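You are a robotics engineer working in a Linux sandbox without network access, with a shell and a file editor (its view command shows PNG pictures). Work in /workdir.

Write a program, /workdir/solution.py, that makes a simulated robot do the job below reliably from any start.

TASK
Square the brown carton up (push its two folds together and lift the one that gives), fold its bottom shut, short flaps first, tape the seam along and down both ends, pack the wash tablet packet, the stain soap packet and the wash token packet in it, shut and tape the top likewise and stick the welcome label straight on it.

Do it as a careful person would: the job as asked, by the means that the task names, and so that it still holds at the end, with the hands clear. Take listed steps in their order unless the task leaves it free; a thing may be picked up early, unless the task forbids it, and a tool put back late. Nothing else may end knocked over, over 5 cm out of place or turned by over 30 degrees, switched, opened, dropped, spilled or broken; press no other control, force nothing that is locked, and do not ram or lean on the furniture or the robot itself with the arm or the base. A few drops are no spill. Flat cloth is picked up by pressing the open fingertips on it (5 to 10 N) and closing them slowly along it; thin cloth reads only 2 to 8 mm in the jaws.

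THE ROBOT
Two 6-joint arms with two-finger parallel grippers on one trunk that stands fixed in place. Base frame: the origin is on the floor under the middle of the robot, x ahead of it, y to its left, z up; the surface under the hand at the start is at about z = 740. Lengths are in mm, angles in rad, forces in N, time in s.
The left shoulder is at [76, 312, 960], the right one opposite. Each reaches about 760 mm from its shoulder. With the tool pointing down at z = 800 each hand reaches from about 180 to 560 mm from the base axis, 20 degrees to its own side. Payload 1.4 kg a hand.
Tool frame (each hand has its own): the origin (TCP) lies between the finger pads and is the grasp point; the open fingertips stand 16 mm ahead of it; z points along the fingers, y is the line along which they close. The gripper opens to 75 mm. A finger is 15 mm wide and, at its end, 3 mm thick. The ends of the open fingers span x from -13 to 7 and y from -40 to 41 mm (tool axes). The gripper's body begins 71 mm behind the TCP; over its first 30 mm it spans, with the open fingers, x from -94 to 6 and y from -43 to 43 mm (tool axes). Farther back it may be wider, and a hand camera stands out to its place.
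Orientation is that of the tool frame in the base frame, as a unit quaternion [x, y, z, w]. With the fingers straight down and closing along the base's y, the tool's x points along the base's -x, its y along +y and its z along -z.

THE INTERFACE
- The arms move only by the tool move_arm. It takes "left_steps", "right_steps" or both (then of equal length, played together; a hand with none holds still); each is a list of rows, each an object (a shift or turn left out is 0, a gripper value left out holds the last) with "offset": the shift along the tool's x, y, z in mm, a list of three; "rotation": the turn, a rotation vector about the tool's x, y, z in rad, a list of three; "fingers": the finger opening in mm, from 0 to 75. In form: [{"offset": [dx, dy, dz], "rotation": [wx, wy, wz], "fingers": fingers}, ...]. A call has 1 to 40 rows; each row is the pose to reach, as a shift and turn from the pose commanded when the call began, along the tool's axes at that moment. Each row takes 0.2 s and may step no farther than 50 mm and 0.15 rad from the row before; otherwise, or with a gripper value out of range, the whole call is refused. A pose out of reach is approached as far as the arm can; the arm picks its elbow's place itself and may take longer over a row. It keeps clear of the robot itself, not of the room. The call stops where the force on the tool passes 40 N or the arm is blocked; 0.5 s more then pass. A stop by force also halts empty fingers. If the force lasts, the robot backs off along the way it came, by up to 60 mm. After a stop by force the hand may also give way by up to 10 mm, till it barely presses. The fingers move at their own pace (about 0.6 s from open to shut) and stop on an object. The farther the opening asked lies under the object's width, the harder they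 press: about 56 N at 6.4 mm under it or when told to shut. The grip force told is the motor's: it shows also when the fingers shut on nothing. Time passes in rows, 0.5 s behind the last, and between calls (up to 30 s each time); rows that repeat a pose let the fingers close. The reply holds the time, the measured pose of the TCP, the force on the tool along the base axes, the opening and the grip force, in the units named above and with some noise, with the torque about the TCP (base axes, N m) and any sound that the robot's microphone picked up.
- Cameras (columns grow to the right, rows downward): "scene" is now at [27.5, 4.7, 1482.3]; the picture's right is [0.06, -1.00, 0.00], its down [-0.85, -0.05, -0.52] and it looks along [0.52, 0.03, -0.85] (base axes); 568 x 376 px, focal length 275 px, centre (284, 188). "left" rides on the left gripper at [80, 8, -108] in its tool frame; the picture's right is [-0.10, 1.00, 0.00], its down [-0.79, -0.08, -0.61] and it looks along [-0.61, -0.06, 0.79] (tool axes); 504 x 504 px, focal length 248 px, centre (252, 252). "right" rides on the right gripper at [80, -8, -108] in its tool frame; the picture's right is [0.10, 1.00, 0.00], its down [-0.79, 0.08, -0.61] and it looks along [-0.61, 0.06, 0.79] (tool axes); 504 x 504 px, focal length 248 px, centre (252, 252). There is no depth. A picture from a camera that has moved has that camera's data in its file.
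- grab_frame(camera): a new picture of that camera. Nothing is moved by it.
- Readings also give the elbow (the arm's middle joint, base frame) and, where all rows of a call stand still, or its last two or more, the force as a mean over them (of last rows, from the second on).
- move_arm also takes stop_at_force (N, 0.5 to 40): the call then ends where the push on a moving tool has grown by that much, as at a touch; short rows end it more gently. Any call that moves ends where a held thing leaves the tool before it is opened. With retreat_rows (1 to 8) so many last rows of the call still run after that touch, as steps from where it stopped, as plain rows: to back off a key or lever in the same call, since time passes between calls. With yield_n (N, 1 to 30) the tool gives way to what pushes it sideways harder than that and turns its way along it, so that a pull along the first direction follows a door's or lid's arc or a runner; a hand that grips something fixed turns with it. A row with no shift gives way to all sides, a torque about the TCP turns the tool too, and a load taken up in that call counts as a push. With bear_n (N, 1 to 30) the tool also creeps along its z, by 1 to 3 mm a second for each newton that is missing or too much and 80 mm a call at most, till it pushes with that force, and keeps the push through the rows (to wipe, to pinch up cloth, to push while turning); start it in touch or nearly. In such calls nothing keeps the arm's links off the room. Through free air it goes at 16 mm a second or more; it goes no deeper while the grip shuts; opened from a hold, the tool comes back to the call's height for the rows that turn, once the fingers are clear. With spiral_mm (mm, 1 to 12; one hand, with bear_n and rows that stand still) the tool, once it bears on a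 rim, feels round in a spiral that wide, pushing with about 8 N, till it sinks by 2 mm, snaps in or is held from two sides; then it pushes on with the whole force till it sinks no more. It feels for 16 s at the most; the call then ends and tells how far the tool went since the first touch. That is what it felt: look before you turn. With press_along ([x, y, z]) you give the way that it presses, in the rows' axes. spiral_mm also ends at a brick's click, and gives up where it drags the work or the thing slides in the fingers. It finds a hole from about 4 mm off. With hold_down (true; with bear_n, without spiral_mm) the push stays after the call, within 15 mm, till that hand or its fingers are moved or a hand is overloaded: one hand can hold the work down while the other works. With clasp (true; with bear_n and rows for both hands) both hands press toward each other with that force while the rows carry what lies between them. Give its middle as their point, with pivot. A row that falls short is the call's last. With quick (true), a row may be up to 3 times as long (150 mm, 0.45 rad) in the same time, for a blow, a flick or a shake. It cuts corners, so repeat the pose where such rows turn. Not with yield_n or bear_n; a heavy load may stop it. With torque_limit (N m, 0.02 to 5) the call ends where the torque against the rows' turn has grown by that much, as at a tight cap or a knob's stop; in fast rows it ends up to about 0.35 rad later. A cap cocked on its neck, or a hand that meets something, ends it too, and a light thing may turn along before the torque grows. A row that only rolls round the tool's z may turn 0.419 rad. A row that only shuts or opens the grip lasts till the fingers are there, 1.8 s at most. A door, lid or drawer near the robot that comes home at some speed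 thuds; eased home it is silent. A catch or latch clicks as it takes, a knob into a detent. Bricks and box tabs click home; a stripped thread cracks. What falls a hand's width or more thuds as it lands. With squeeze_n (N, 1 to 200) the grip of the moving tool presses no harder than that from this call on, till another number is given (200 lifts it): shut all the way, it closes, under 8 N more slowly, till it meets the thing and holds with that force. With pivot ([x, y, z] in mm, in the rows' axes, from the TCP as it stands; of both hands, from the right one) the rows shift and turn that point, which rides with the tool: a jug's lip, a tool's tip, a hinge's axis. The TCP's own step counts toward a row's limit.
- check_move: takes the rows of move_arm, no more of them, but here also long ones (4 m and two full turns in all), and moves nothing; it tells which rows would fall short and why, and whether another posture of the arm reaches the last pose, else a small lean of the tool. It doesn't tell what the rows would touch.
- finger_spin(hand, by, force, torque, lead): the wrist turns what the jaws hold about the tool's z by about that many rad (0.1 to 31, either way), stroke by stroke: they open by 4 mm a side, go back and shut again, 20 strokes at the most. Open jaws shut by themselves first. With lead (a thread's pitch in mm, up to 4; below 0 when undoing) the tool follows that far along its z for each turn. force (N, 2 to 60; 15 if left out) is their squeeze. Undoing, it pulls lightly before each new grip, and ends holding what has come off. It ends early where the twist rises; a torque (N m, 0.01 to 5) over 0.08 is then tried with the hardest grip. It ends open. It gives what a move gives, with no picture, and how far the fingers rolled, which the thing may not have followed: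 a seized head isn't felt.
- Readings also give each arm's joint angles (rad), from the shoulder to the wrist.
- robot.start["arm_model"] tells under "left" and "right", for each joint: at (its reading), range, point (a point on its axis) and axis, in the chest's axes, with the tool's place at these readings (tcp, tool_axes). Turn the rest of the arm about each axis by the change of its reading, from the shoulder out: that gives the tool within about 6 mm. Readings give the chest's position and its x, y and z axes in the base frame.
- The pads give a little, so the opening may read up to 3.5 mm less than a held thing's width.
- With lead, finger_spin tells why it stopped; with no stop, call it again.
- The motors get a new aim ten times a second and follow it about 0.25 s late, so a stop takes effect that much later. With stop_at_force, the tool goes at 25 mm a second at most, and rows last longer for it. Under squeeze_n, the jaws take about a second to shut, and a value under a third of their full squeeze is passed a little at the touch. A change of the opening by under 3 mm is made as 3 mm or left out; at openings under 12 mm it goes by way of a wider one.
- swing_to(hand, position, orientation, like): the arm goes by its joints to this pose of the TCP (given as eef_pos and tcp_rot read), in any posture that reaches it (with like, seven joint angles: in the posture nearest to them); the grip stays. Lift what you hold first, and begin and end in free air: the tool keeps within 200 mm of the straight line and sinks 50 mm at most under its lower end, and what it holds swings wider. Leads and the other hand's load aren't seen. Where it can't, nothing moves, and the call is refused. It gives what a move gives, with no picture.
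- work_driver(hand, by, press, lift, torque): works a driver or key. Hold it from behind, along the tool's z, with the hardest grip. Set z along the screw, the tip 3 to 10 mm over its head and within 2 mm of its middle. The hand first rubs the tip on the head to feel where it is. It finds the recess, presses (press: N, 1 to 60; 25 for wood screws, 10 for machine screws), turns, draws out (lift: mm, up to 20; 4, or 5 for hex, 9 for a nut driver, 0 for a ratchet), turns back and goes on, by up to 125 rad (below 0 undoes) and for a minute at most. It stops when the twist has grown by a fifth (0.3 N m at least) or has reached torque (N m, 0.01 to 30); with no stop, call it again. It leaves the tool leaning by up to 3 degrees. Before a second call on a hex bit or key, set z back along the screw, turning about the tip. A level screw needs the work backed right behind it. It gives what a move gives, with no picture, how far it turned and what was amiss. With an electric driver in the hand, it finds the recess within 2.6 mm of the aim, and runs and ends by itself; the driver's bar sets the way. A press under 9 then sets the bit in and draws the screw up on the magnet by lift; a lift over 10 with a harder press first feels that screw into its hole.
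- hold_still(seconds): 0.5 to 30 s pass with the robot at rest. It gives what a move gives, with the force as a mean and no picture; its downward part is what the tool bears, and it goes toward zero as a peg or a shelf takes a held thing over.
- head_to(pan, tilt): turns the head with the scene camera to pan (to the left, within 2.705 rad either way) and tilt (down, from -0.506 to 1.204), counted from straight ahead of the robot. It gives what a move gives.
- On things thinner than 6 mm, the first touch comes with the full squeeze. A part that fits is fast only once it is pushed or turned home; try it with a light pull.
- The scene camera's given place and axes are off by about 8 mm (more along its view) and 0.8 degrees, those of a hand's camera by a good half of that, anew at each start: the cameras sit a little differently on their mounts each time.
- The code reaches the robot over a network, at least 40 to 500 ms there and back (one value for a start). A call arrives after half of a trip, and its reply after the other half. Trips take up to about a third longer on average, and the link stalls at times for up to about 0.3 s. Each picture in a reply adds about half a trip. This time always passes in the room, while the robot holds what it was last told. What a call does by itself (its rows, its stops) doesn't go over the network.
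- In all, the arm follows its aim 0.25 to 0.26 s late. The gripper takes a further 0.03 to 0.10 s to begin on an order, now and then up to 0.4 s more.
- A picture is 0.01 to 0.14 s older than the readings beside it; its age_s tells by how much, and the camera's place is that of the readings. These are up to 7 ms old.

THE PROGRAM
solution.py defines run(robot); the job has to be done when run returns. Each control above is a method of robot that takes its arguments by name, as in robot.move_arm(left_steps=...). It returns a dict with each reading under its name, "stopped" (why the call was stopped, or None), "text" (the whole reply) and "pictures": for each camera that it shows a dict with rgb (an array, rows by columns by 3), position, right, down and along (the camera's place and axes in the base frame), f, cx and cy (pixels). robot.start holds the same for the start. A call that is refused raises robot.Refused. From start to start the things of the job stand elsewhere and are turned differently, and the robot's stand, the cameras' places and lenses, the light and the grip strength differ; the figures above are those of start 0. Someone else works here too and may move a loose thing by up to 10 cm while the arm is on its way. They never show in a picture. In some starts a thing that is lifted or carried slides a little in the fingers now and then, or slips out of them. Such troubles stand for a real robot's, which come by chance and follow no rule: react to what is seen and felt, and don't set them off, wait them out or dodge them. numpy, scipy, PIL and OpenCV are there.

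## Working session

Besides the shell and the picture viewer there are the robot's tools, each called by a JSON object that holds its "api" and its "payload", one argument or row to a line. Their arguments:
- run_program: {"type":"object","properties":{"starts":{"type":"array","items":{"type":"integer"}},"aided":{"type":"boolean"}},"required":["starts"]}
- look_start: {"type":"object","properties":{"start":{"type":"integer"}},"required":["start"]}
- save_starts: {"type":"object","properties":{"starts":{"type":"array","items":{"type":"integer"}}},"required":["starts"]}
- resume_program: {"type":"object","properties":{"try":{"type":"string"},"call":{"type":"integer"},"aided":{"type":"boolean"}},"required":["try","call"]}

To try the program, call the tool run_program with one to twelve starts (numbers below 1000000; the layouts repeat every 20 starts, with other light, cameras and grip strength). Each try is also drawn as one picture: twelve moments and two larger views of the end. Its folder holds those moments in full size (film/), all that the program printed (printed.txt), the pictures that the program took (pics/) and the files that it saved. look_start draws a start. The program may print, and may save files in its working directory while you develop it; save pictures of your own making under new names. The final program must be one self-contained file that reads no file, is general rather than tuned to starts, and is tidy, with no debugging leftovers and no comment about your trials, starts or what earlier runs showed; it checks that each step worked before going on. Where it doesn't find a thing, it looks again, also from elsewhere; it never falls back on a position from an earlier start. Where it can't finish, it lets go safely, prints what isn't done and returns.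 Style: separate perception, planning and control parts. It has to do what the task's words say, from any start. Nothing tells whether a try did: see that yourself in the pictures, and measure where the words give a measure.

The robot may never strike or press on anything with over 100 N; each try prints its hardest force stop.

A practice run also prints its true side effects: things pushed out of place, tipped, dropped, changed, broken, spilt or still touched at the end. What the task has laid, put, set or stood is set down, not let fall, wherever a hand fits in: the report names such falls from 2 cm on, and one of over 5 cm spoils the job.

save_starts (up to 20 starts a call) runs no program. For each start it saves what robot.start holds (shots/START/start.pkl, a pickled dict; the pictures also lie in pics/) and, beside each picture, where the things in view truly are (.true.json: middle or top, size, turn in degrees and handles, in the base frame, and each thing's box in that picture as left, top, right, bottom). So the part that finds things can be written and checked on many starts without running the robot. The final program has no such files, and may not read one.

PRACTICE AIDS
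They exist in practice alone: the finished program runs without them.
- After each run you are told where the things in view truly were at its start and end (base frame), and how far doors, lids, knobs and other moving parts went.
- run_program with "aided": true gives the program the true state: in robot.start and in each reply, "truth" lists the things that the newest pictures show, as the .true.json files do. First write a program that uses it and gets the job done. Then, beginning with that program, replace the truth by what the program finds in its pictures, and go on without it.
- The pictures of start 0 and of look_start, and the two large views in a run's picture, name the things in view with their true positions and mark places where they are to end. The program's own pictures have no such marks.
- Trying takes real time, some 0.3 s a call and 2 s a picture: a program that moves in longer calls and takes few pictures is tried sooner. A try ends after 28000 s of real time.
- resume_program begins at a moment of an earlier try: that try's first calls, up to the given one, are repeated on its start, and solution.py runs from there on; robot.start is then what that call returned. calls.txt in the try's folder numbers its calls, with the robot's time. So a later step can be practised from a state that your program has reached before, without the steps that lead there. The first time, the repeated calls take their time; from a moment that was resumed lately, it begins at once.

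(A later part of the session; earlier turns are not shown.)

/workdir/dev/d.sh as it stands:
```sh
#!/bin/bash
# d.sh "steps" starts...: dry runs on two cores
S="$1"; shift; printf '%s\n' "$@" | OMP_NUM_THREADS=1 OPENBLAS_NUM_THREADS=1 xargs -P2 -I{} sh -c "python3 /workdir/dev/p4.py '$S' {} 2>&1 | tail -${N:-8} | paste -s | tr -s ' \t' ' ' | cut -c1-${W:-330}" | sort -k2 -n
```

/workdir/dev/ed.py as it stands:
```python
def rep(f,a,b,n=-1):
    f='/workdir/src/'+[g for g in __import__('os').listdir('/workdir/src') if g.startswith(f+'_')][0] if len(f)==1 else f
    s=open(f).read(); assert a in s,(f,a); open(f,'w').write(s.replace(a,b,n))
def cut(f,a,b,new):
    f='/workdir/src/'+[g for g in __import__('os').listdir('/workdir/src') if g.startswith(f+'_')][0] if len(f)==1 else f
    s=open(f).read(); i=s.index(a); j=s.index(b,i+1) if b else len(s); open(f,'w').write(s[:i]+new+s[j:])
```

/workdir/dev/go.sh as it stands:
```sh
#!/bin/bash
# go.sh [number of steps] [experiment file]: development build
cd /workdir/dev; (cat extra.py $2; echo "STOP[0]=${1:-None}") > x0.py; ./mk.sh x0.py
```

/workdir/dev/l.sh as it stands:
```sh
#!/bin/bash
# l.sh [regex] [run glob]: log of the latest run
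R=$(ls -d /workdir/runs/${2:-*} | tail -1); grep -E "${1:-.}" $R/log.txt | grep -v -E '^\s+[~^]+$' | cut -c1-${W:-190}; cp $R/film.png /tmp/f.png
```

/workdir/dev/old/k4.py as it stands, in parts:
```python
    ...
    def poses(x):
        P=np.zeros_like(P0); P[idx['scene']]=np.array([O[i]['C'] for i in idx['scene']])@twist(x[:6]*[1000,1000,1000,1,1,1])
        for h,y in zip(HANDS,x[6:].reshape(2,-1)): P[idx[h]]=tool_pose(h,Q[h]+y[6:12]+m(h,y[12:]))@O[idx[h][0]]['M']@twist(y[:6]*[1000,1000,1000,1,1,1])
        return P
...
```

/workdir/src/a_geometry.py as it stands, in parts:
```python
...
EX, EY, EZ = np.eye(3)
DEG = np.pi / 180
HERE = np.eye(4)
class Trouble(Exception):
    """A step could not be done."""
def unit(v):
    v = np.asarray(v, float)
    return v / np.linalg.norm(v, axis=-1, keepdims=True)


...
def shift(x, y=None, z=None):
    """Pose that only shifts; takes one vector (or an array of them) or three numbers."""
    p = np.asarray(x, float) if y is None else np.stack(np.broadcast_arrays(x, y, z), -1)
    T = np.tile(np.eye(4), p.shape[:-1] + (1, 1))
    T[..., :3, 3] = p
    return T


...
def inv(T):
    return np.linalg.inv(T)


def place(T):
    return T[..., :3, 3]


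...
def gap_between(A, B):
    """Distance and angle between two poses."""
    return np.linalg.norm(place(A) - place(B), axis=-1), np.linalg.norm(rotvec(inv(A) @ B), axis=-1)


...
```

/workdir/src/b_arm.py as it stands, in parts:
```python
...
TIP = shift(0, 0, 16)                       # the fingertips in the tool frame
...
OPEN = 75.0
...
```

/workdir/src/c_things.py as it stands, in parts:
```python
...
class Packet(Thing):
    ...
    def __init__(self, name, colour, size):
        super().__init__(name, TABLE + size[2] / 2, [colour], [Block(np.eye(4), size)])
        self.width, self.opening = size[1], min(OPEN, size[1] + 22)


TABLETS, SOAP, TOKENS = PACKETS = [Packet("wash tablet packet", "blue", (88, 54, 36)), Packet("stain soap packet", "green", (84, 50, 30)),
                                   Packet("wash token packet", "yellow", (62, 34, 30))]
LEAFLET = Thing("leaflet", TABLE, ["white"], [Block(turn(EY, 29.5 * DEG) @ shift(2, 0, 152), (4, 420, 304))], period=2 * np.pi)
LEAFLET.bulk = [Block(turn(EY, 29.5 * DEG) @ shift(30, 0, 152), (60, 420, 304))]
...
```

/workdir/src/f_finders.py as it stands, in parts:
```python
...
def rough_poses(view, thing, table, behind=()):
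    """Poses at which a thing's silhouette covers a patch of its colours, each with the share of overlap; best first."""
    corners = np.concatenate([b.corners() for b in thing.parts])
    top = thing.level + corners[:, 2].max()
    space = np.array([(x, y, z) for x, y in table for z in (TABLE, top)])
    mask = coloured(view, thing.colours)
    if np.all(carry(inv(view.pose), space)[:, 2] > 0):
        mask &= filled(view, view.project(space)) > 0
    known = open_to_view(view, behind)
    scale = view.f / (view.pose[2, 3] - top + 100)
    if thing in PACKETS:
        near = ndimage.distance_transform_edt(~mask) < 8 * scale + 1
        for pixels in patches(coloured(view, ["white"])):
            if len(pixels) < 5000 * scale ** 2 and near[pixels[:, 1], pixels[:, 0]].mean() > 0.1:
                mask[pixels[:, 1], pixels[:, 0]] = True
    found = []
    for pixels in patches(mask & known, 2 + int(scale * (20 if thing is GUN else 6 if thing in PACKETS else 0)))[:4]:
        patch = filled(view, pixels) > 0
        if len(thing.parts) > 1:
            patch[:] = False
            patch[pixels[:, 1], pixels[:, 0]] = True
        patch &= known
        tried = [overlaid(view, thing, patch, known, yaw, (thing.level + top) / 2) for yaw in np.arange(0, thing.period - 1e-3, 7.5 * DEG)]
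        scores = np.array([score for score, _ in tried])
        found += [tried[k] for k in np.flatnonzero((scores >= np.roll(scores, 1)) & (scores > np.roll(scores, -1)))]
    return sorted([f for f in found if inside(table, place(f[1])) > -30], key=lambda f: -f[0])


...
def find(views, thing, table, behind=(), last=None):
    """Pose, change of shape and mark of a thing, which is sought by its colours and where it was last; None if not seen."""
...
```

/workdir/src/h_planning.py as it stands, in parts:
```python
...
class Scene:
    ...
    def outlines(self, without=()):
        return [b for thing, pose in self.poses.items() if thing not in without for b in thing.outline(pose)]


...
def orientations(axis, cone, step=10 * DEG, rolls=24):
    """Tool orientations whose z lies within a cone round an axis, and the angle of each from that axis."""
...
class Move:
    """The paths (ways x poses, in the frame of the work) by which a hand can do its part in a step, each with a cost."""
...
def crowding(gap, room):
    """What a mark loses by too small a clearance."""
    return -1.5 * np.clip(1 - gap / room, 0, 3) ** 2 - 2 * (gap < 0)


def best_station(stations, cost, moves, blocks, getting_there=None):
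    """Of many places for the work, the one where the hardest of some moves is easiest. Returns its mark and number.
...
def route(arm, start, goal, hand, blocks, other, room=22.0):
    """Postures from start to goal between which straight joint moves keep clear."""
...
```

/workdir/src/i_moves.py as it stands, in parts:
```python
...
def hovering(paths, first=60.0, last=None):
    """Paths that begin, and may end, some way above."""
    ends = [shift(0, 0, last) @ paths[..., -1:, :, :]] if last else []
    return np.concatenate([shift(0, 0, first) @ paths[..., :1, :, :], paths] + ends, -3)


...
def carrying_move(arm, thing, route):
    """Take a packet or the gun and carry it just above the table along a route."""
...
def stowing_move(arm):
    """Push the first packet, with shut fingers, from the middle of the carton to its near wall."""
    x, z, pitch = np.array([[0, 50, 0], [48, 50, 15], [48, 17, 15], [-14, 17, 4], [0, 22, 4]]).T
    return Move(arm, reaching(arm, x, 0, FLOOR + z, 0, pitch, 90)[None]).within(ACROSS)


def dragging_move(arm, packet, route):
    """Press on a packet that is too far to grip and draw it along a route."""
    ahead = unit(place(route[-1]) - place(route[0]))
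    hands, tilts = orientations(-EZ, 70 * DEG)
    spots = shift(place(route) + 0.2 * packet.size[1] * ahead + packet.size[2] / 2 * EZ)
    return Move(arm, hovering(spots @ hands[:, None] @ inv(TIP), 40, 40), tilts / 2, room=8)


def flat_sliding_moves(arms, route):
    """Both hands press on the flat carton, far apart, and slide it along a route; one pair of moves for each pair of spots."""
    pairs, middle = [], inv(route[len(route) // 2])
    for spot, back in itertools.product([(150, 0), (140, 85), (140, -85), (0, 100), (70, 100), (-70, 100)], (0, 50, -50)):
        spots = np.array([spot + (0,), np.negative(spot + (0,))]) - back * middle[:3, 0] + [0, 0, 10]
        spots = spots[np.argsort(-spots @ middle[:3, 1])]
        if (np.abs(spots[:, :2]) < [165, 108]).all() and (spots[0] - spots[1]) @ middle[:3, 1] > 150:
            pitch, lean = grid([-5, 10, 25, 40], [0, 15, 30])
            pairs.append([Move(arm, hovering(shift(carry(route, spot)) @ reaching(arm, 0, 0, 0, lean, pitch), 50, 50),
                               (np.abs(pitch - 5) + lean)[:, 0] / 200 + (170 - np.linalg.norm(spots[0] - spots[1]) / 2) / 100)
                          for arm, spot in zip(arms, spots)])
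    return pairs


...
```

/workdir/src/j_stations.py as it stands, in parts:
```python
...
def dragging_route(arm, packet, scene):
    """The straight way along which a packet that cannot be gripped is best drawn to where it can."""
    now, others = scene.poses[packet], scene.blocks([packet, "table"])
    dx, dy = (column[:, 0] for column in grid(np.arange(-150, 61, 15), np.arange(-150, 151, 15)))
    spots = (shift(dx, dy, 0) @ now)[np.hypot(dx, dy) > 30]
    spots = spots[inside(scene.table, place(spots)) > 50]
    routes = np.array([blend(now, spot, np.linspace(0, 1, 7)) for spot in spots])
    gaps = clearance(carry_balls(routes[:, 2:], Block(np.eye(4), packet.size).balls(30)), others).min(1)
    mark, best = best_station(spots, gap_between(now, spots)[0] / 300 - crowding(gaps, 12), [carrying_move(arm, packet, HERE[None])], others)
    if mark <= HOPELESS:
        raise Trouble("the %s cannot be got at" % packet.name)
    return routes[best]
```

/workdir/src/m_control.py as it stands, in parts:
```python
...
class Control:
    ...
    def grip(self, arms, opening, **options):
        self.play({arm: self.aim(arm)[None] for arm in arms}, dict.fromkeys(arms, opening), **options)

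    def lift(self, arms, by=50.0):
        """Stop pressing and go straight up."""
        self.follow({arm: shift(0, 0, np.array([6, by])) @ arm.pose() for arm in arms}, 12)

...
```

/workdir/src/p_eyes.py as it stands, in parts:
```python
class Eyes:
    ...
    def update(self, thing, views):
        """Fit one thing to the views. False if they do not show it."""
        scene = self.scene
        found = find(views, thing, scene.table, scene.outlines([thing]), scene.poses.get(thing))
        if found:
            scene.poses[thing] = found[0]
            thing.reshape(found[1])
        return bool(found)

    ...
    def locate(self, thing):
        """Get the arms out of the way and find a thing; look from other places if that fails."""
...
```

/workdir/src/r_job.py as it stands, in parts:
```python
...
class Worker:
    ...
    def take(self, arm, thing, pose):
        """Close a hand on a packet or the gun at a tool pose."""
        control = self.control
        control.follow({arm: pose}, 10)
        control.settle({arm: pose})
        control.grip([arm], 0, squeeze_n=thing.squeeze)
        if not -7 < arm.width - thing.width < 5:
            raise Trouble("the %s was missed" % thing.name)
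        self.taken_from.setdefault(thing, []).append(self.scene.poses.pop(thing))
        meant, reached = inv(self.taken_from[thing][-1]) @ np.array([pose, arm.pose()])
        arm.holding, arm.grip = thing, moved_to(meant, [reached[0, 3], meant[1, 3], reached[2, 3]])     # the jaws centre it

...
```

```bash
cd /workdir/dev; python3 - <<'E'
from ed import *
rep('c','''        self.width, self.opening = size[1], min(OPEN, size[1] + 22)
''','''        self.width, self.opening = size[1], min(OPEN, size[1] + 22)

    def rolled(self):
        """The same packet lying on its next long side."""
        return Packet(self.name, self.colours[0], self.size[[0, 2, 1]])
''')
rep('f','''    if thing in PACKETS:
        near''','''    if isinstance(thing, Packet):
        near''')
rep('f','6 if thing in PACKETS else 0','6 if isinstance(thing, Packet) else 0')
rep('p','''        found = find(views, thing, scene.table, scene.outlines([thing]), scene.poses.get(thing))
        if found:
''','''        behind, last = scene.outlines([thing]), scene.poses.get(thing)
        found = find(views, thing, scene.table, behind, last)
        mark = found[2] if found else 1.5
        if thing in PACKETS and mark < 1.8:
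            rolled = thing.rolled()
            better = find(views, rolled, scene.table, behind, None if last is None else shift(0, 0, rolled.level - thing.level) @ last)
            if better and better[2] > mark + 0.15:
                found = better
                vars(thing).update(vars(rolled))
        if found:
''')
cut('i','def dragging_move','def flat_sliding_moves','''def dragging_move(arm, packet, route):
    """Press on a packet that is too far to grip, near its trailing edge so that it does not tip, and draw it along a route."""
    back = unit(place(route[0]) - place(route[-1]))
    edge = np.min((packet.size[:2] / 2 - 5) / (np.abs(back @ route[0][:3, :2]) + 1e-6))
    hands, tilts = orientations(-EZ, 70 * DEG)
    spots = shift(place(route) + np.array([edge, edge / 2])[:, None, None, None] * back + packet.size[2] / 2 * EZ)
    return Move(arm, hovering(spots @ hands[:, None] @ inv(TIP), 40, 40), tilts / 2 + [[0], [0.8]], room=8)


''')
rep('i','''    x, z, pitch = np.array([[0, 50, 0], [48, 50, 15],''','''    above = TABLETS.size[2] + 14
    x, z, pitch = np.array([[0, above, 0], [48, above, 15],''')
rep('j','''    mark, best = best_station(spots, gap_between(now, spots)[0] / 300 - crowding(gaps, 12), [carrying_move(arm, packet, HERE[None])], others)
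''','''    tipping = np.abs(unit(place(spots) - place(now)) @ now[:3, 1]) * packet.size[2] / packet.size[1]
    cost = gap_between(now, spots)[0] / 300 + np.maximum(tipping - 0.6, 0) - crowding(gaps, 12)
    mark, best = best_station(spots, cost, [carrying_move(arm, packet, HERE[None])], others)
''')
rep('r','''            raise Trouble("the %s was missed" % thing.name)''','''            control.grip([arm], OPEN)
            control.lift([arm], 60)
            self.eyes.locate(thing)
            raise Trouble("the %s was missed" % thing.name)''')
E
grep -n "self.pose\b.*half\|self.size" ../src/c_things.py | head; N=6 W=400 ./d.sh 20 10 17; ./go.sh; cat extra.py | head -30
```

```text
45:        self.size = 2 * parts[0].half
108:        return Packet(self.name, self.colours[0], self.size[[0, 2, 1]])
 == 10 [360 360 66] [540 240 88] [460 380 43] gun [ 498 -535 -4] [ 470 -550 41] calls 445
 == 17 [360 400 91] [570 382 93] [480 440 150] gun [ 594 -373 -17] [ 495 -400 -107] calls 428

def peek(job,arm,target,frm,dist=250):
    """look at a point of the carton (lane frame) from about a direction"""
    lane=facing_ahead(job.scene.poses[job.carton])@job.carton.middle()@LANE; t=carry(lane,target); d=lane[:3,:3]@unit(frm)
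    q=np.random.default_rng(1).uniform(JOINT_LOW+.15,JOINT_HIGH-.15,(150000,6)); q[:,0]=np.random.default_rng(2).uniform(-1,1.5,len(q)); q=q[joint_margin(q)>.12]
    E=arm.pose(q)@view_axis(arm); s=t-place(E); r=np.linalg.norm(s,axis=1); s=unit(s)
    c=np.arccos(np.clip(-s@d,-1,1))+np.abs(r-dist)/400+3*np.maximum(0,np.arccos((s*E[:,:3,2]).sum(1))-.3)
    o=np.argsort(c)[:600]; o=o[clearance(arm.balls(q[o]),job.scene.blocks(),arm.other.hiding())>35]
    log('peek',c[o[0]],r[o[0]],-s[o[0]]@lane[:3,:3])
    job.control.travel(arm,arm.pose(q[o[0]])); job.control.view(arm)
def ends(job):
    job.eyes.stand_back(rest_pose); job.control.view()
    for t,f in(([110,0,-20],[.5,-.8,.5]),([-110,0,-20],[-.5,-.8,.4])):
        try: peek(job,job.left,t,f)
        except Trouble as e: log('peek',e)
def ends2(job):
    job.eyes.stand_back(rest_pose); job.control.view()
    for a,t,f in((job.right,[-110,0,-40],[-.6,.8,.5]),(job.right,[-110,0,-40],[-.8,.2,.8]),(job.left,[110,0,-40],[.6,-.7,.4])):
        try: peek(job,a,t,f,220)
        except Trouble as e: log('peek',e)
```

{"api": "run_program", "payload": {
  "starts": [10,17],
  "aided": true
}}

```text
start 10: the program ran to its end; ended at 1199 s after 702 calls; force stops 0; side effects: none; picture: runs/094_start10/film.png
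truly, at the start (base frame, mm): wash tablet packet middle [522.0, 213.0, 758.0], turned -114.0 degrees; brown carton inside top [450.0, -30.0, 818.0], turned -90.0 degrees; stain soap packet middle [630.0, 168.0, 755.0], turned 88.0 degrees; wash token packet middle [678.0, 66.0, 755.0], turned 59.0 degrees; welcome label middle [590.0, -385.0, 815.0], turned -90.0 degrees; brown carton back bottom flap middle [406.0, -180.0, 751.0], turned to 0.0 degrees (shut 90.0, open 0.0); brown carton front bottom flap middle [406.0, -30.0, 742.0], turned to 0.0 degrees (shut 90.0, open 0.0); brown carton left bottom flap middle [410.0, 5.0, 748.0], turned to 0.0 degrees (shut 90.0, open 0.0); brown carton back wall middle [495.0, -180.0, 751.0], turned to 178.0 degrees (shut 90.0, open 0.0); brown carton left wall middle [495.0, 5.0, 748.0], turned to 2.0 degrees (shut 90.0, open 0.0); brown carton back top flap middle [584.0, -180.0, 751.0], turned to 0.0 degrees (shut 90.0, open 0.0); brown carton front top flap middle [584.0, -30.0, 742.0], turned to 0.0 degrees (shut 90.0, open 0.0); brown carton left top flap middle [580.0, 5.0, 748.0], turned to 0.0 degrees (shut 90.0, open 0.0)
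truly, at the end (base frame, mm): brown carton middle [406.0, -31.0, 866.0], turned -16.0 degrees; wash tablet packet middle [543.0, 236.0, 758.0], turned -85.0 degrees; brown carton inside top [427.0, 43.0, 911.0], turned -16.0 degrees; stain soap packet middle [386.0, 374.0, 755.0], turned 104.0 degrees; wash token packet middle [467.0, 375.0, 755.0], turned 27.0 degrees; welcome label middle [590.0, -385.0, 815.0], turned -90.0 degrees; red tape gun middle [463.0, -545.0, 769.0], turned 42.0 degrees; brown carton back bottom flap middle [444.0, 78.0, 917.0], turned to 90.3 degrees (shut 90.0, open 0.0); brown carton back wall middle [455.0, 115.0, 866.0], turned to 92.6 degrees (shut 90.0, open 0.0); brown carton left bottom flap middle [359.0, 61.0, 913.0], turned to 90.1 degrees (shut 90.0, open 0.0); label feeder middle [616.0, -385.0, 777.0], turned -90.0 degrees; brown carton left wall middle [323.0, 73.0, 866.0], turned to 87.4 degrees (shut 90.0, open 0.0)
truly, parts that move: brown carton back bottom flap turns from 90 (shut) to 0 (open) degrees: 0 at the start, -2.1 to 90.3 on the way, 90.3 at the end; brown carton front bottom flap turns from 90 (shut) to 0 (open) degrees: 0 at the start, 0 to 90.3 on the way, 90.3 at the end; brown carton left bottom flap turns from 90 (shut) to 0 (open) degrees: 0 at the start, -0.9 to 162.8 on the way, 90.1 at the end; brown carton back wall turns from 90 (shut) to 0 (open) degrees: 178 at the start, 45 to 178 on the way, 92.6 at the end; brown carton left wall turns from 90 (shut) to 0 (open) degrees: 2 at the start, 2 to 135 on the way, 87.4 at the end; brown carton back top flap turns from 90 (shut) to 0 (open) degrees: 0 at the start, -1.7 to 4.6 on the way, -0.9 at the end; brown carton front top flap turns from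 90 (shut) to 0 (open) degrees: 0 at the start, -4.4 to 3.7 on the way, 2 at the end; brown carton left top flap turns from 90 (shut) to 0 (open) degrees: 0 at the start, 0 to 1.5 on the way, 1 at the end
Trouble (tape the bottom): the tape does not stick.
Trouble (tape the bottom): a move ended early: right hand out of reach, approached as far as the arm can: row 12 (row 12: the arm would meet the other arm; short by 5.0 mm and 0.017 rad).
Trouble (tape the bottom): a move ended early: right hand out of reach, approached as far as the arm can: row 12 (row 12: the arm would meet the other arm; short by 7.0 mm and 0.017 rad).
Trouble (tape the bottom): a move ended early: right hand out of reach, approached as far as the arm can: row 12 (row 12: the arm would meet the other arm; short by 8.0 mm and 0.035 rad).
Not done: tape the bottom

start 17: the program ran to its end; ended at 905 s after 580 calls; force stops 0; side effects: none; picture: runs/094_start17/film.png
truly, at the start (base frame, mm): brown carton middle [419.0, 190.0, 742.0], turned -68.0 degrees; wash tablet packet middle [661.0, 489.0, 758.0], turned -91.0 degrees; brown carton inside top [378.0, 173.0, 818.0], turned -68.0 degrees; stain soap packet middle [718.0, 378.0, 755.0], turned 92.0 degrees; wash token packet middle [619.0, 268.0, 755.0], turned 148.0 degrees; welcome label middle [607.0, -177.0, 815.0], turned -66.0 degrees; brown carton back bottom flap middle [394.0, 18.0, 751.0], turned to 0.0 degrees (shut 90.0, open 0.0); brown carton left wall middle [406.0, 223.0, 748.0], turned to 2.0 degrees (shut 90.0, open 0.0); brown carton left bottom flap middle [327.0, 190.0, 748.0], turned to 0.0 degrees (shut 90.0, open 0.0); brown carton front bottom flap middle [337.0, 156.0, 742.0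], turned to 0.0 degrees (shut 90.0, open 0.0); brown carton left top flap middle [484.0, 255.0, 748.0], turned to 0.0 degrees (shut 90.0, open 0.0); brown carton back wall middle [476.0, 51.0, 751.0], turned to 178.0 degrees (shut 90.0, open 0.0); brown carton front top flap middle [501.0, 224.0, 742.0], turned to 0.0 degrees (shut 90.0, open 0.0); brown carton back top flap middle [558.0, 85.0, 751.0], turned to 0.0 degrees (shut 90.0, open 0.0); label feeder middle [631.0, -167.0, 777.0], turned -66.0 degrees
truly, at the end (base frame, mm): brown carton middle [435.0, -342.0, 853.0], turned 87.0 degrees; wash tablet packet middle [468.0, 530.0, 758.0], turned -93.0 degrees; stain soap packet middle [367.0, 392.0, 755.0], turned 94.0 degrees; wash token packet middle [508.0, 411.0, 755.0], turned 150.0 degrees; welcome label middle [607.0, -177.0, 815.0], turned -66.0 degrees; brown carton left top flap middle [354.0, -266.0, 965.0], turned to 0.8 degrees (shut 90.0, open 0.0); brown carton left wall middle [439.0, -271.0, 965.0], turned to 87.4 degrees (shut 90.0, open 0.0); brown carton front top flap middle [346.0, -337.0, 853.0], turned to 0.2 degrees (shut 90.0, open 0.0); brown carton front bottom flap middle [487.0, -307.0, 855.0], turned to 90.1 degrees (shut 90.0, open 0.0); brown carton back top flap middle [355.0, -185.0, 854.0], turned to 0.8 degrees (shut 90.0, open 0.0); brown carton back wall middle [443.0, -189.0, 854.0], turned to 92.6 degrees (shut 90.0, open 0.0); red tape gun middle [497.0, -402.0, 769.0], turned -109.0 degrees; brown carton right top flap middle [355.0, -256.0, 742.0], turned to 1.1 degrees (shut 90.0, open 0.0); brown carton right wall middle [439.0, -261.0, 742.0], turned to 87.4 degrees (shut 90.0, open 0.0)
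truly, parts that move: brown carton back bottom flap turns from 90 (shut) to 0 (open) degrees: 0 at the start, -1.8 to 90.4 on the way, 90.2 at the end; brown carton left wall turns from 90 (shut) to 0 (open) degrees: 2 at the start, 2 to 135 on the way, 87.4 at the end; brown carton left bottom flap turns from 90 (shut) to 0 (open) degrees: 0 at the start, 0 to 157.8 on the way, 89.9 at the end; brown carton front bottom flap turns from 90 (shut) to 0 (open) degrees: 0 at the start, -0.3 to 90.3 on the way, 90.1 at the end; brown carton left top flap turns from 90 (shut) to 0 (open) degrees: 0 at the start, 0 to 5.1 on the way, 0.8 at the end; brown carton back wall turns from 90 (shut) to 0 (open) degrees: 178 at the start, 45 to 178 on the way, 92.6 at the end; brown carton front top flap turns from 90 (shut) to 0 (open) degrees: 0 at the start, -2.3 to 3 on the way, 0.2 at the end; brown carton back top flap turns from 90 (shut) to 0 (open) degrees: 0 at the start, -2.3 to 4.6 on the way, 0.8 at the end
Trouble (pack the wash tablet packet): the carton does not stay where it is seen.
Trouble (pack the wash tablet packet): the carton does not stay where it is seen.
Trouble (pack the wash tablet packet): the carton does not stay where it is seen.
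Trouble (pack the wash tablet packet): the left hand has no posture for the step.
Not done: pack the wash tablet packet
```

```bash
cd /workdir/dev; W=170 ./l.sh . 094_start17 | awk '/STEP turn the carton over/{f=1} f' | head -75; W=170 ./l.sh . 094_start17 | grep -A9 drag_packet | grep -E "SEE|drag"
```

```text
==== STEP turn the carton over #466
STEP move_shut 
STEP clasp  
   #468 t734 l [468 164 911] lag [-3  2 -1] F [ 3  0 -1] w 0.0 m0.55
      box [440  46 -19] z866 tilt0 up180 W88 BB=90 FB=90 LB=90
   #469 t738 r [399 -56 914] lag [ 1 -2  2] F [-2  0  0] w 0.0 m0.56
SEE #472 carton 1.85 [433  52 -19] [93 89 93 89 90] err [-6.7  6.   0.4] z866 W88 BB=90 FB=90 LB=90
   #473 t741 l [467 154 871] lag [1 3 4] F [0 0 1] w 0.0 m0.60
   #473 t741 r [400 -49 868] lag [ 0 -3  1] F [0 1 0] w 0.0 m0.54
   #474 t742 l [466 151 865] lag [0 3 3] F [0 1 0] w 0.0 m0.60
   #474 t742 r [399 -45 866] lag [-1 -2  1] F [3 0 0] w 0.0 m0.52
   #475 t743 l [460 131 865] lag [ 1  5 -1] F [1 1 0] w 0.0 m0.63
   #475 t743 r [405 -27 863] lag [-3 -5 -4] F [-4 -2  1] w 0.0 m0.48
      box [440  47 -19] z866 tilt0 up180 W88 BB=90 FB=90 LB=90
   #476 t746 l [460 128 868] lag [ 25  31 -15] F [2 9 0] w 0.0 m0.63
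   #476 t746 r [406 -24 865] lag [-14 -35 -45] F [-2 -9  0] w 0.0 m0.49
      box [441  47 -19] z867 tilt0 up180 W88 BB=90 FB=90 LB=90
   #477 t748 l [436 124 884] lag [26 30 -9] F [ 2 10  0] w 0.0 m0.81
   #477 t748 r [406 -34 868] lag [ -8 -30 -31] F [-3 -8  1] w 0.0 m0.71
      box [429  40 -12] z874 tilt4 up176 W87 BB=90 FB=90 LB=90
   #478 t750 l [436 124 881] lag [26 29 -6] F [ 1 10  1] w 0.0 m0.80
   #478 t750 r [407 -34 863] lag [ -7 -31 -30] F [-6 -9  0] w 0.0 m0.71
      box [430  40 -11] z871 tilt4 up176 W87 BB=90 FB=90 LB=90
   #479 t753 l [420 149 865] lag [-1  1 -2] F [0 0 0] w 0.0 m0.78
   #479 t753 r [421 -62 863] lag [ 1 -1 -3] F [ 0  0 -1] w 0.0 m0.72
      box [432  39  -6] z866 tilt0 up180 W87 BB=90 FB=90 LB=90
   #480 t754 l [419 159 906] lag [-1  2 -5] F [-1  0 -1] w 0.0 m0.84
   #480 t754 r [418 -71 906] lag [-2  0 -5] F [ 0  1 -1] w 0.0 m0.69
SEE #483 carton 1.70 [426  45  -5] [94 90 93 84 90] err [-6.   5.9  1.6] z866 W87 BB=90 FB=90 LB=90
CK move_shut 484
STEP clasp  
   #485 t761 l [434 160 886] lag [-1  2  0] F [-4 -2  0] w 0.0 m0.29
   #486 t766 r [416 -70 882] lag [ 0 -2 -3] F [0 1 2] w 0.0 m0.41
SEE #489 carton 1.59 [425  43  -3] [91 89 93 84 90] err [-6.7  3.9  3.3] z866 W87 BB=90 FB=90 LB=90
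   #490 t768 l [430 150 841] lag [-1  3  0] F [2 0 0] w 0.0 m0.28
   #490 t768 r [418 -64 840] lag [-1 -3 -1] F [0 0 1] w 0.0 m0.40
      box [432  39  -7] z866 tilt0 up180 W87 BB=90 FB=90 LB=90
   #491 t770 l [431 147 840] lag [0 4 0] F [0 0 0] w 0.0 m0.27
   #491 t770 r [421 -61 841] lag [ 1 -2  0] F [2 0 0] w 0.0 m0.40
   #492 t771 l [430 124 837] lag [ 1  3 -3] F [ 2  2 -1] w 0.0 m0.27
   #492 t771 r [419 -38 840] lag [-1 -3 -1] F [ 0 -4  3] w 0.0 m0.44
      box [432  38  -6] z866 tilt0 up180 W87 BB=90 FB=90 LB=90
   #493 t773 l [430 121 842] lag [  9  24 -17] F [-1  8  0] w 0.0 m0.25
   #493 t773 r [419 -36 842] lag [  7 -25 -22] F [-3 -9  0] w 0.0 m0.44
      box [430  39  -5] z866 tilt0 up180 W87 BB=90 FB=90 LB=90
   #495 t785 l [423 123 910] lag [10 17 21] F [-1  6  4] w 0.0 m0.17
   #495 t785 r [420 -34 910] lag [  5 -16  20] F [-4 -7  4] w 0.0 m0.24
      box [447  42  87] z854 tilt3 up90 W88 BB=90 FB=90 LB=90
   #496 t788 l [425 123 869] lag [12 17 35] F [-1  6  5] w 0.0 m0.11
   #496 t788 r [419 -34 860] lag [  4 -15  25] F [ 0 -7  4] w 0.0 m0.22
      box [447  41  87] z854 tilt3 up90 W88 BB=90 FB=90 LB=90
   #497 t790 l [418 148 828] lag [-1  1  2] F [-1 -1 -1] w 0.0 m0.26
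   #497 t790 r [423 -61 828] lag [-1  0  1] F [-1  2  1] w 0.0 m0.29
      box [448  39  89] z854 tilt3 up90 W88 BB=90 FB=90 LB=90
   #498 t792 l [417 158 869] lag [-1  1 -2] F [ 1  0 -1] w 0.0 m0.27
   #498 t792 r [422 -72 867] lag [-3 -1 -4] F [ 0  0 -2] w 0.0 m0.30
   #499 t797 l [ 310  303 1014] lag [1 0 1] F [1 3 1] w 0.0 m0.27
   #500 t801 r [ 297 -301 1017] lag [2 0 0] F [ 3 -1  1] w 0.0 m0.20
SEE #503 carton 1.58 [430  45  -3] [87  1  4 -4 -1] err [-17.6   6.4  87.3] z853 W88 BB=90 FB=90
CK 7-turn 504
   cpu 4
==== STEP pack the wash tablet packet #504
STEP turn_by_flap 
   #506 t807 l [441 124 951] lag [-1  2  1] F [-2  2  0] w 50.2 m0.57
      box [452  14  89] z853 tilt3 up90 W88 
SEE #508 carton 1.52 [434  19  -6] [86  3  4 -4 -1] err [-18.2   4.9  86.5] z853 W88 BB=90 FB=90 LB=90 RB=90
   #509 t810 l [449  96 951] lag [-1  2  2] F [1 0 0] w 50.2 m0.53
      box [456 -13  87] z854 tilt3 up90 W88 BB=90 FB=90 LB=90 RB=90
SEE #511 carton 1.53 [438  -8  -7] [86  3  3 -3 -1] err [-18.3   4.4  86.2] z854 W88 BB=90 FB=90 LB=90 RB=90
   #512 t813 l [455  70 951] lag [1 4 2] F [-3  2 -2] w 50.5 m0.48
      box [460 -39  85] z854 tilt3 up90 W88 BB=90 FB=90 LB=90 RB=90
SEE #514 carton 1.52 [442 -35  -8] [86  4  3 -4 -1] err [-18.    4.6  87. ] z854 W88 BB=90 FB=90 LB=90 RB=90
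   #515 t816 l [461  46 951] lag [1 5 2] F [-2  3 -1] w 50.2 m0.42
      box [463 -64  84] z854 tilt3 up90 W88 BB=90 FB=90 LB=90 RB=90
SEE #517 carton 1.49 [446 -59  -9] [86  4  2 -5 -2] err [-17.4   4.9  86.7] z853 W88 BB=90 FB=90 LB=90 RB=90
STEP drag_packet wash tablet packet
SEE #65 wash tablet packet 2.00 [653 498  89] err [-8.3  9.3 -0.2]
SEE #70 wash tablet packet 1.96 [550 516  88] err [-10.1  10.    0.2]
STEP drag_packet stain soap packet
SEE #86 stain soap packet 1.98 [711 388  92] err [-7.3 10.   0.4]
SEE #91 stain soap packet 1.90 [703 389  92] err [-9.5 11.7 -0.2]
STEP drag_packet stain soap packet
SEE #94 stain soap packet 1.97 [704 388  92] err [-8.3 11.1  0.4]
SEE #99 stain soap packet 1.85 [696 387  93] err [-9.1 11.1  0.1]
STEP drag_packet stain soap packet
SEE #102 stain soap packet 2.00 [697 387  93] err [-7.7 11.1  0.4]
SEE #107 stain soap packet 1.91 [581 370  94] err [-8.1  9.2  0.1]
```

View /workdir/runs/094_start17/film.png

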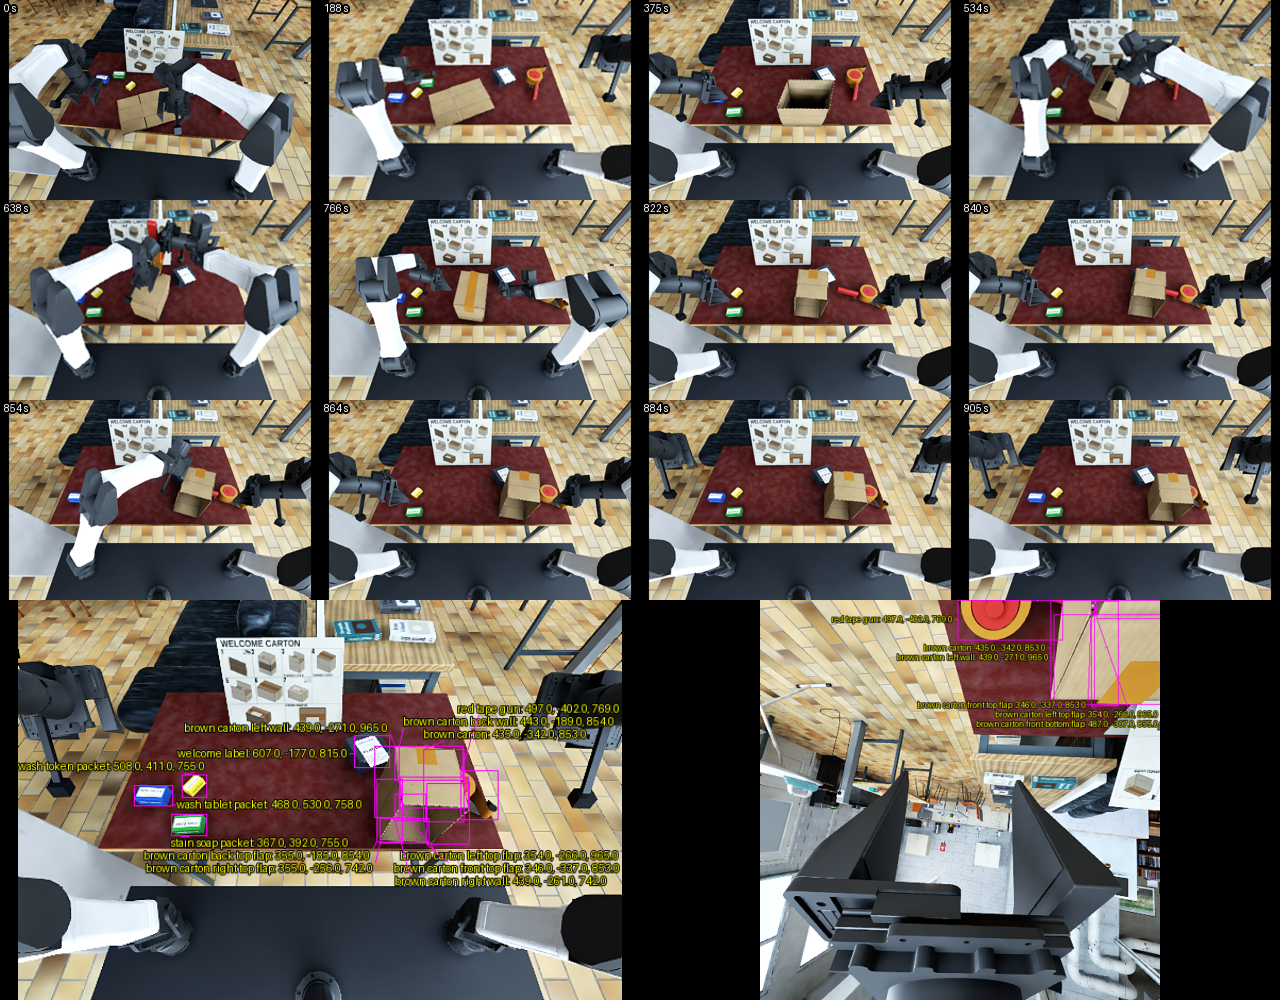

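```bash
cd /workdir/dev; sed -n '/^def flat_sliding_moves/,/^LANE/p' ../src/i_moves.py; grep -l "clasp\|flip" ../runs/*/log.txt | tr '\n' ' '; sed -n '/^class Spy/,/^def load_job/p' dbg.py | cut -c1-200
```

```text
def flat_sliding_moves(arms, route):
    """Both hands press on the flat carton, far apart, and slide it along a route; one pair of moves for each pair of spots."""
    pairs, middle = [], inv(route[len(route) // 2])
    for spot, back in itertools.product([(150, 0), (140, 85), (140, -85), (0, 100), (70, 100), (-70, 100)], (0, 50, -50)):
        spots = np.array([spot + (0,), np.negative(spot + (0,))]) - back * middle[:3, 0] + [0, 0, 10]
        spots = spots[np.argsort(-spots @ middle[:3, 1])]
        if (np.abs(spots[:, :2]) < [165, 108]).all() and (spots[0] - spots[1]) @ middle[:3, 1] > 150:
            pitch, lean = grid([-5, 10, 25, 40], [0, 15, 30])
            pairs.append([Move(arm, hovering(shift(carry(route, spot)) @ reaching(arm, 0, 0, 0, lean, pitch), 50, 50),
                               (np.abs(pitch - 5) + lean)[:, 0] / 200 + (170 - np.linalg.norm(spots[0] - spots[1]) / 2) / 100)
                          for arm, spot in zip(arms, spots)])
    return pairs


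def squaring_angles(corner):
    """The angles (rad) between the walls through which the carton is taken; it springs back from the last to about square."""
    angles = np.array([15, 30, 45, 60, 75, 90, 103, 115, 126]) * DEG
    return np.r_[corner, angles[angles > corner + 7 * DEG]]


def squaring_moves(arms, corner=2 * DEG):
    """The hands touch the table beside the carton; then the left one bars one fold, and the right one takes the other round."""
    a, half = np.r_[corner, squaring_angles(corner)], (LONG + SHORT * np.cos(corner)) / 2
    pitch, x = grid([0, 10, 20], [0, -20])
    lean, cost = np.interp(np.r_[0, a], [45 * DEG, 105 * DEG], [40, 55]), (pitch / 100 - x / 200)[:, 0]
    apart = np.r_[16, 16, 2 + 0 * a[1:]]
    barring = half + apart, 0 * lean
    rising = LONG - half + apart + np.r_[SHORT, SHORT * np.cos(a) + 3 * np.sin(a)], np.r_[0, (SHORT + 2) * np.sin(a) - 2]
    return [Move(arm, hovering(reaching(arm, x, y, z, lean, pitch)), cost).within(ACROSS) for arm, (y, z) in zip(arms, (barring, rising))]


TIPPING = np.array([0, 0, 10, 20, 30, 45, 60, 75, 90]) * DEG


def tipped(tube, start, goal):
    """Poses of the lying tube while it tips over its far edge and is brought to a goal."""
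    reach, height = LONG_HINGE + FLAP, place(tube.middle())[2]
    rolled = shift(0, reach, 0) @ turn(EX, -TIPPING) @ shift(0, -reach, 0)
    home = np.clip(TIPPING / (45 * DEG) - 1, 0, 1)
    return blend(start, goal @ shift(0, -reach - height, 0), home) @ shift(0, 0, 4 * np.sin(np.pi * home)) @ rolled


def tipping_move(arm, tube, poses):
    """Take the near upper flap of the lying tube between the jaws and carry it through those poses.

    The hand comes down on it at a slope, and keeps that slope until the rising flap lies along its fingers.
    """
    x, tilt, roll, slope = grid([-50, -25, 0, 25, 50], np.arange(-50, 51, 10), [0, 180], [20, 30, 45])
    corner = tube.shape[0]
    flap = poses @ shift(SHORT / 2 * np.cos(corner) + x, 11 - LONG_HINGE - FLAP, 1.5 * BOARD + SHORT * np.sin(corner))
    hands = flap @ turn(EX, np.pi / 2 - np.maximum(slope * DEG - TIPPING, 0)) @ turn(EY, tilt * DEG) @ DOWN @ turn(EZ, roll * DEG)
    paths = hands @ shift(0, 0, np.r_[-55, np.full(len(TIPPING) - 1, -5)])
    paths = np.concatenate([paths, shift(0, 0, 55) @ paths[:, -1:]], 1)
    return Move(arm, paths, (np.abs(x) / 200 + 0.5 * (1 - np.cos(tilt * DEG)) + (slope - 20) / 80)[:, 0], 44)


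def clasp_moves(arms, carton, start, goal, spin):
    """Hold the carton between both hands, by the walls that face left and right, and take it from start to goal.

    On the way it spins about the line between the hands, its near side going up; they hold it on the side that is to
    end on top, so that its weight helps. Also returns its balls on the way.
    """
    quarter = turn(EZ, -np.round(yaw_of(start if spin else blend(start, goal, 0.5)) / (np.pi / 2)) * np.pi / 2)
    half = (LONG if abs(quarter[0, 1]) > 0.5 else SHORT) / 2 + BOARD
    off_centre = carry(turn(EY, -spin), 26 * EZ) * (spin != 0)
    u = np.r_[0, np.linspace(0, 1, 3 + int(abs(spin) / 0.4)), 1]
    balls = carry_balls(turn(EY, spin * u) @ shift(-place(carton.middle()) - off_centre) @ inv(quarter), carton.balls())
    lift = -balls[..., 2].min(1)
    lift[1:-1] = np.minimum(lift[1:-1] + 55, lift.max() + 24) if spin else lift[1:-1] + 6
    axes = blend(start, goal, u) @ quarter @ shift(off_centre[0] * (1 - u), 0, lift)
    order = np.r_[0, 0, np.arange(len(u)), -1, -1]
    apart, above = np.r_[36, 26, 0 * u, 26, 36], np.r_[45, np.zeros(len(u) + 2), 45]
    moves = []
    for arm in arms:
        tilts = [11, 5, 17] if spin else [50, 35, 65]
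        first, tilt, toward = grid(np.arange(-180, 180, 15) if spin else [-30, 0, 30], tilts, [-30, 0, 30, 60, 90] if spin else [0, 15, 30])
        slant = turn(EY, -toward * DEG) @ turn(EX, arm.side * tilt * DEG) @ turn(EY, toward * DEG)
        hands = slant @ turn(EY, first * DEG + spin * u[order]) @ turn(EX, -arm.side * np.pi / 2) @ DOWN @ inv(TIP)
        paths = axes[order] @ shift(0, arm.side * (half + apart), above) @ hands
        moves.append(Move(arm, paths, np.abs(tilt[:, 0] - tilts[0]) / 60, room=10))
    return moves, np.concatenate([carry_balls(T, b) for T, b in zip(axes, balls)])


def truing_moves(arms, route, corners):
    """Each hand holds an upright short flap by its edge; along a route they turn the end walls through some angles."""
    tilt, = grid(np.arange(-40, 41, 10))
    grips = turn(EZ, np.pi / 2 - corners) @ turn(EY, tilt * DEG) @ DOWN
    edges = [route @ ACROSS @ shift(0, arm.side * (LONG + BOARD) / 2, ON_FLAPS + SHORT_HINGE + FLAP - 10) for arm in arms]
    return [Move(arm, hovering(edge @ grips, 55, 55), 0.5 * (1 - np.cos(tilt[:, 0] * DEG)), 40) for arm, edge in zip(arms, edges)]


def short_flap_moves(arms):
    """One open finger of each hand pushes a short flap in and down; then the jaws can press it against its wall."""
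    inset, z = np.array([[-55, 75], [-50, 56], [-22, 54], [0, 46], [13, 26], [18, 0], [18, -28]]).T
    pitch, = grid([0, 6])
    return [Move(arm, reaching(arm, -42 + pitch / 2, LONG / 2 - inset, SHORT_HINGE + z, 0, pitch), pitch[:, 0] / 20, 60).within(ACROSS)
            for arm in arms]


def flap_carrying_move(arm, carton, route):
    """Hold an upright long flap by its edge and take the carton along a route."""
    side, x, tilt, roll = (column[:, 0] for column in grid([-1, 1], [0, -30, 30], np.arange(-50, 51, 10), [0, 180]))
    grips = shift(x, side * (SHORT + BOARD) / 2, LONG_HINGE + FLAP - 10) @ turn(EY, tilt * DEG) @ DOWN @ turn(EZ, roll * DEG)
    paths = hovering(route @ carton.middle() @ grips[:, None], 55, 55)
    return Move(arm, paths, 0.5 * (1 - np.cos(tilt * DEG)) + np.abs(x) / 300, 40)


def long_flap_moves(arm):
    """With the seam pointing away from the robot: one hand bends its long flap deep in, the other backs the far wall."""
    y, z, lean = np.array([[60, 55, 5], [16, 50, 5], [-25, 44, 10], [-44, 25, 15], [-51, 0, 20]]).T
    half = (SHORT + BOARD) / 2
    pitch, more = grid([5, 15, 25], [0, 8])
    push = Move(arm, reaching(arm, 0, half + y, LONG_HINGE + z, lean + more, pitch, 90), (np.abs(pitch - 15) + more)[:, 0] / 100)
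    pitch, lean = grid([0, 10, 20, 30], [50, 40])
    back = reaching(arm.other, 0, half + 3 + np.array([28, 0]), LONG_HINGE - 12, lean, pitch)
    return [push, Move(arm.other, back, (np.abs(pitch - 10) + 50 - lean)[:, 0] / 100)]


# The lane of the tape has its origin on the middle of the seam and its x along the stroke, toward the robot.
LANE = shift(0, 0, LONG_HINGE + 2) @ turn(EZ, np.pi)
../runs/061_start12/log.txt ../runs/090_start10/log.txt ../runs/090_start13/log.txt ../runs/090_start14/log.txt ../runs/094_start17/log.txt class Spy:
    def __init__(s,robot): s._r=robot; s.start=robot.start; s.Refused=robot.Refused; s.truth={}; s.known={}; s.recent={}; s.take(robot.start)
    def fresh(s): return s.recent
    def take(s,r): s.truth=tdict(r.get('truth',[])); s.known.update(s.truth); s.last=r
    def __getattr__(s,n):
        f=getattr(s._r,n)
        def g(**k):
            r=f(**k); CALLS[0]+=1; s.take(r)
            if n=='grab_frame':
                if getattr(s,'moved',1) and k['camera']=='scene': s.recent={}; s.moved=0
                s.recent.update(s.truth)
            else: s.moved=1
            return r
        return g
def carton_from_truth(t,Wd=90):
    for n,k in(('left wall',0),('right wall',0),('back wall',1)):
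        if n in t: Wd=180-t[n]['now'] if k else t[n]['now']; break
    fl={n:v['now'] for n,v in t.items() if 'flap' in n}
    c,s=75*np.cos(np.radians(Wd)),75*np.sin(np.radians(Wd)); K=np.array([[-110-c,s,0],[110-c,s,0],[110+c,-s,0],[-110+c,-s,0]]); a_=[];b_=[]
    for i,w in enumerate(['front','right','back','left']):
        a,b=K[i],K[(i+1)%4]; n=np.cross(EZ,unit(b-a)); m=(a+b)/2+1.5*n; h=46.7 if i%2 else 50.7
        k='carton' if i==0 else w+' wall'
        if k in t: a_.append(m); b_.append(t[k]['centre'])
        for e,en in((1,'top'),(-1,'bottom')):
            k=f'{w} {en} flap'
            if k in t:
                an=np.radians(fl[k]); pv=m+e*h*EZ; a_+=[pv,pv+38.2*(e*EZ*np.cos(an)-n*np.sin(an))]; b_+=[t[k]['pivot'],t[k]['centre']]
    if len(a_)<4: return None,Wd,fl
    a_=np.array(a_);b_=np.array(b_); R=Rotation.align_vectors(b_-b_.mean(0),a_-a_.mean(0))[0].as_matrix(); T=shift(b_.mean(0)-R@a_.mean(0)); T[:3,:3]=R
    return T,Wd,fl
def true_pose(v): return flat_pose(*v['centre'],v['yaw']*DEG)
class Fake:
    """kinematic stand-in for dry runs"""
    class Refused(Exception): pass
    def __init__(s,start):
        s.A={h:Arm(h) for h in('left','right')}; s.P={h:s.A[h].pose(np.delete(start[h+'_joint angles'],2)) for h in s.A}; s.w={h:start[h+'_width'] for h in s.A}; s.t=0; s.start=start; s.pics=start['pi
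        s.M={h:inv(s.P[h])@told_pose(s.pics[h]) for h in s.A}
    def reply(s):
        r=dict(time=s.t,stopped=None,text='',pictures={'scene':s.pics['scene']})
        for h in s.A:
            C=s.P[h]@s.M[h]; r['pictures'][h]=dict(s.pics[h],position=place(C),right=C[:3,0],down=C[:3,1],along=C[:3,2])
            r.update({h+'_eef_pos':place(s.P[h]),h+'_tcp_rot':Rotation.from_matrix(s.P[h][:3,:3]).as_quat(),h+'_width':s.w[h],h+'_ft_force':np.zeros(3),h+'_finger_force':0})
        return r
    def move_arm(s,**k):
        for h in s.A:
            rows=k.get(h+'_steps')
            if not rows: continue
            P=np.array([s.P[h]]+[s.P[h]@shift(r['offset'])@turn(r['rotation'],1.) for r in rows]); d,a=gap_between(P[:-1],P[1:])
            assert d.max()<=50 and a.max()<=.15,(d.max(),a.max())
            m=s.A[h].margin(P[1:])
            if m.min()<-.03: log('   !! margin',h,m.min().round(2),s.A[h].joints(P[1:])[m.argmin()].round(2).tolist(),sys._getframe(5).f_code.co_name,sys._getframe(5).f_lineno)
            s.P[h]=P[-1]; s.w[h]=rows[-1].get('fingers',s.w[h]); n=len(rows)
        s.t+=.2*n+.6; return s.reply()
    def swing_to(s,hand,position,orientation,like):
        s.P[hand]=shift(position); s.P[hand][:3,:3]=Rotation.from_quat(orientation).as_matrix(); return s.reply()
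    def grab_frame(s,camera): return s.reply()
    def hold_still(s,seconds): return s.reply()
    def head_to(s,**k): return s.reply()
def shot(st): return pickle.load(open(f'/workdir/shots/{st}/start.pkl','rb'))
NAMES={'label':'welcome label','tape gun':'red tape gun'}
def true_things(t):
    P={}
    for th in PACKETS+[LABEL,GUN]:
        n=NAMES.get(th.name,th.name)
        if n in t: P[th]=true_pose(t[n])
    if 'leaflet' in t: P[LEAFLET]=moved_to(true_pose(t['leaflet'])@turn(EZ,np.pi/2),carry(true_pose(t['leaflet']),[0,-97,-133]))
    return P
def perr(a,b,per=2*np.pi): return np.r_[(place(a)-place(b))[:2],wrap(yaw_of(a)-yaw_of(b),per)/DEG]
def xyy(T): return np.r_[place(T)[:2],yaw_of(T)/DEG].round().astype(int)
def flaps(fl): return ' '.join('%s=%.0f'%(''.join(w[0] for w in n.split()[:2]).upper(),a) for n,a in sorted(fl.items()) if abs(a)>1.5)
_update=Eyes.update; _find=find
def find(*a,**k):
    r=_find(*a,**k); STATE['mark']=r[2] if r else 0; return r
def _upd(s,thing,views):
    ok=_update(s,thing,views); t=s.control.robot.fresh(); P=s.scene.poses.get(thing); out=['SEE #%d'%CALLS[0],thing.name,'%.2f'%STATE['mark'],xyy(P) if ok else 'LOST']
    if thing is s.carton:
        out.append((thing.shape/DEG).round().astype(int)); T,W,fl=carton_from_truth(t,thing.shape[0]/DEG)
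        if T is not None: out+=['err',perr(P,T,np.pi) if ok else xyy(T),'z%.0f'%T[2,3],'W%.0f'%W,flaps(fl)]
    elif thing in true_things(t) and ok: out+=['err',perr(P,true_things(t)[thing],thing.period)]
    log(*out); return ok
Eyes.update=_upd
GLOBALS=dict(TABLETS=TABLETS,SOAP=SOAP,TOKENS=TOKENS,LEAFLET=LEAFLET,LABEL=LABEL,GUN=GUN,PEELED=PEELED); CLASSES={k:v for k,v in globals().items() if isinstance(v,type)}
class Pk(pickle.Pickler):
    def persistent_id(s,o):
        if isinstance(o,Spy): return 'robot'
        if isinstance(o,type) and CLASSES.get(o.__name__) is o: return 'c:'+o.__name__
        for k,v in GLOBALS.items():
            if o is v: return k
def load_job(f,robot):
```

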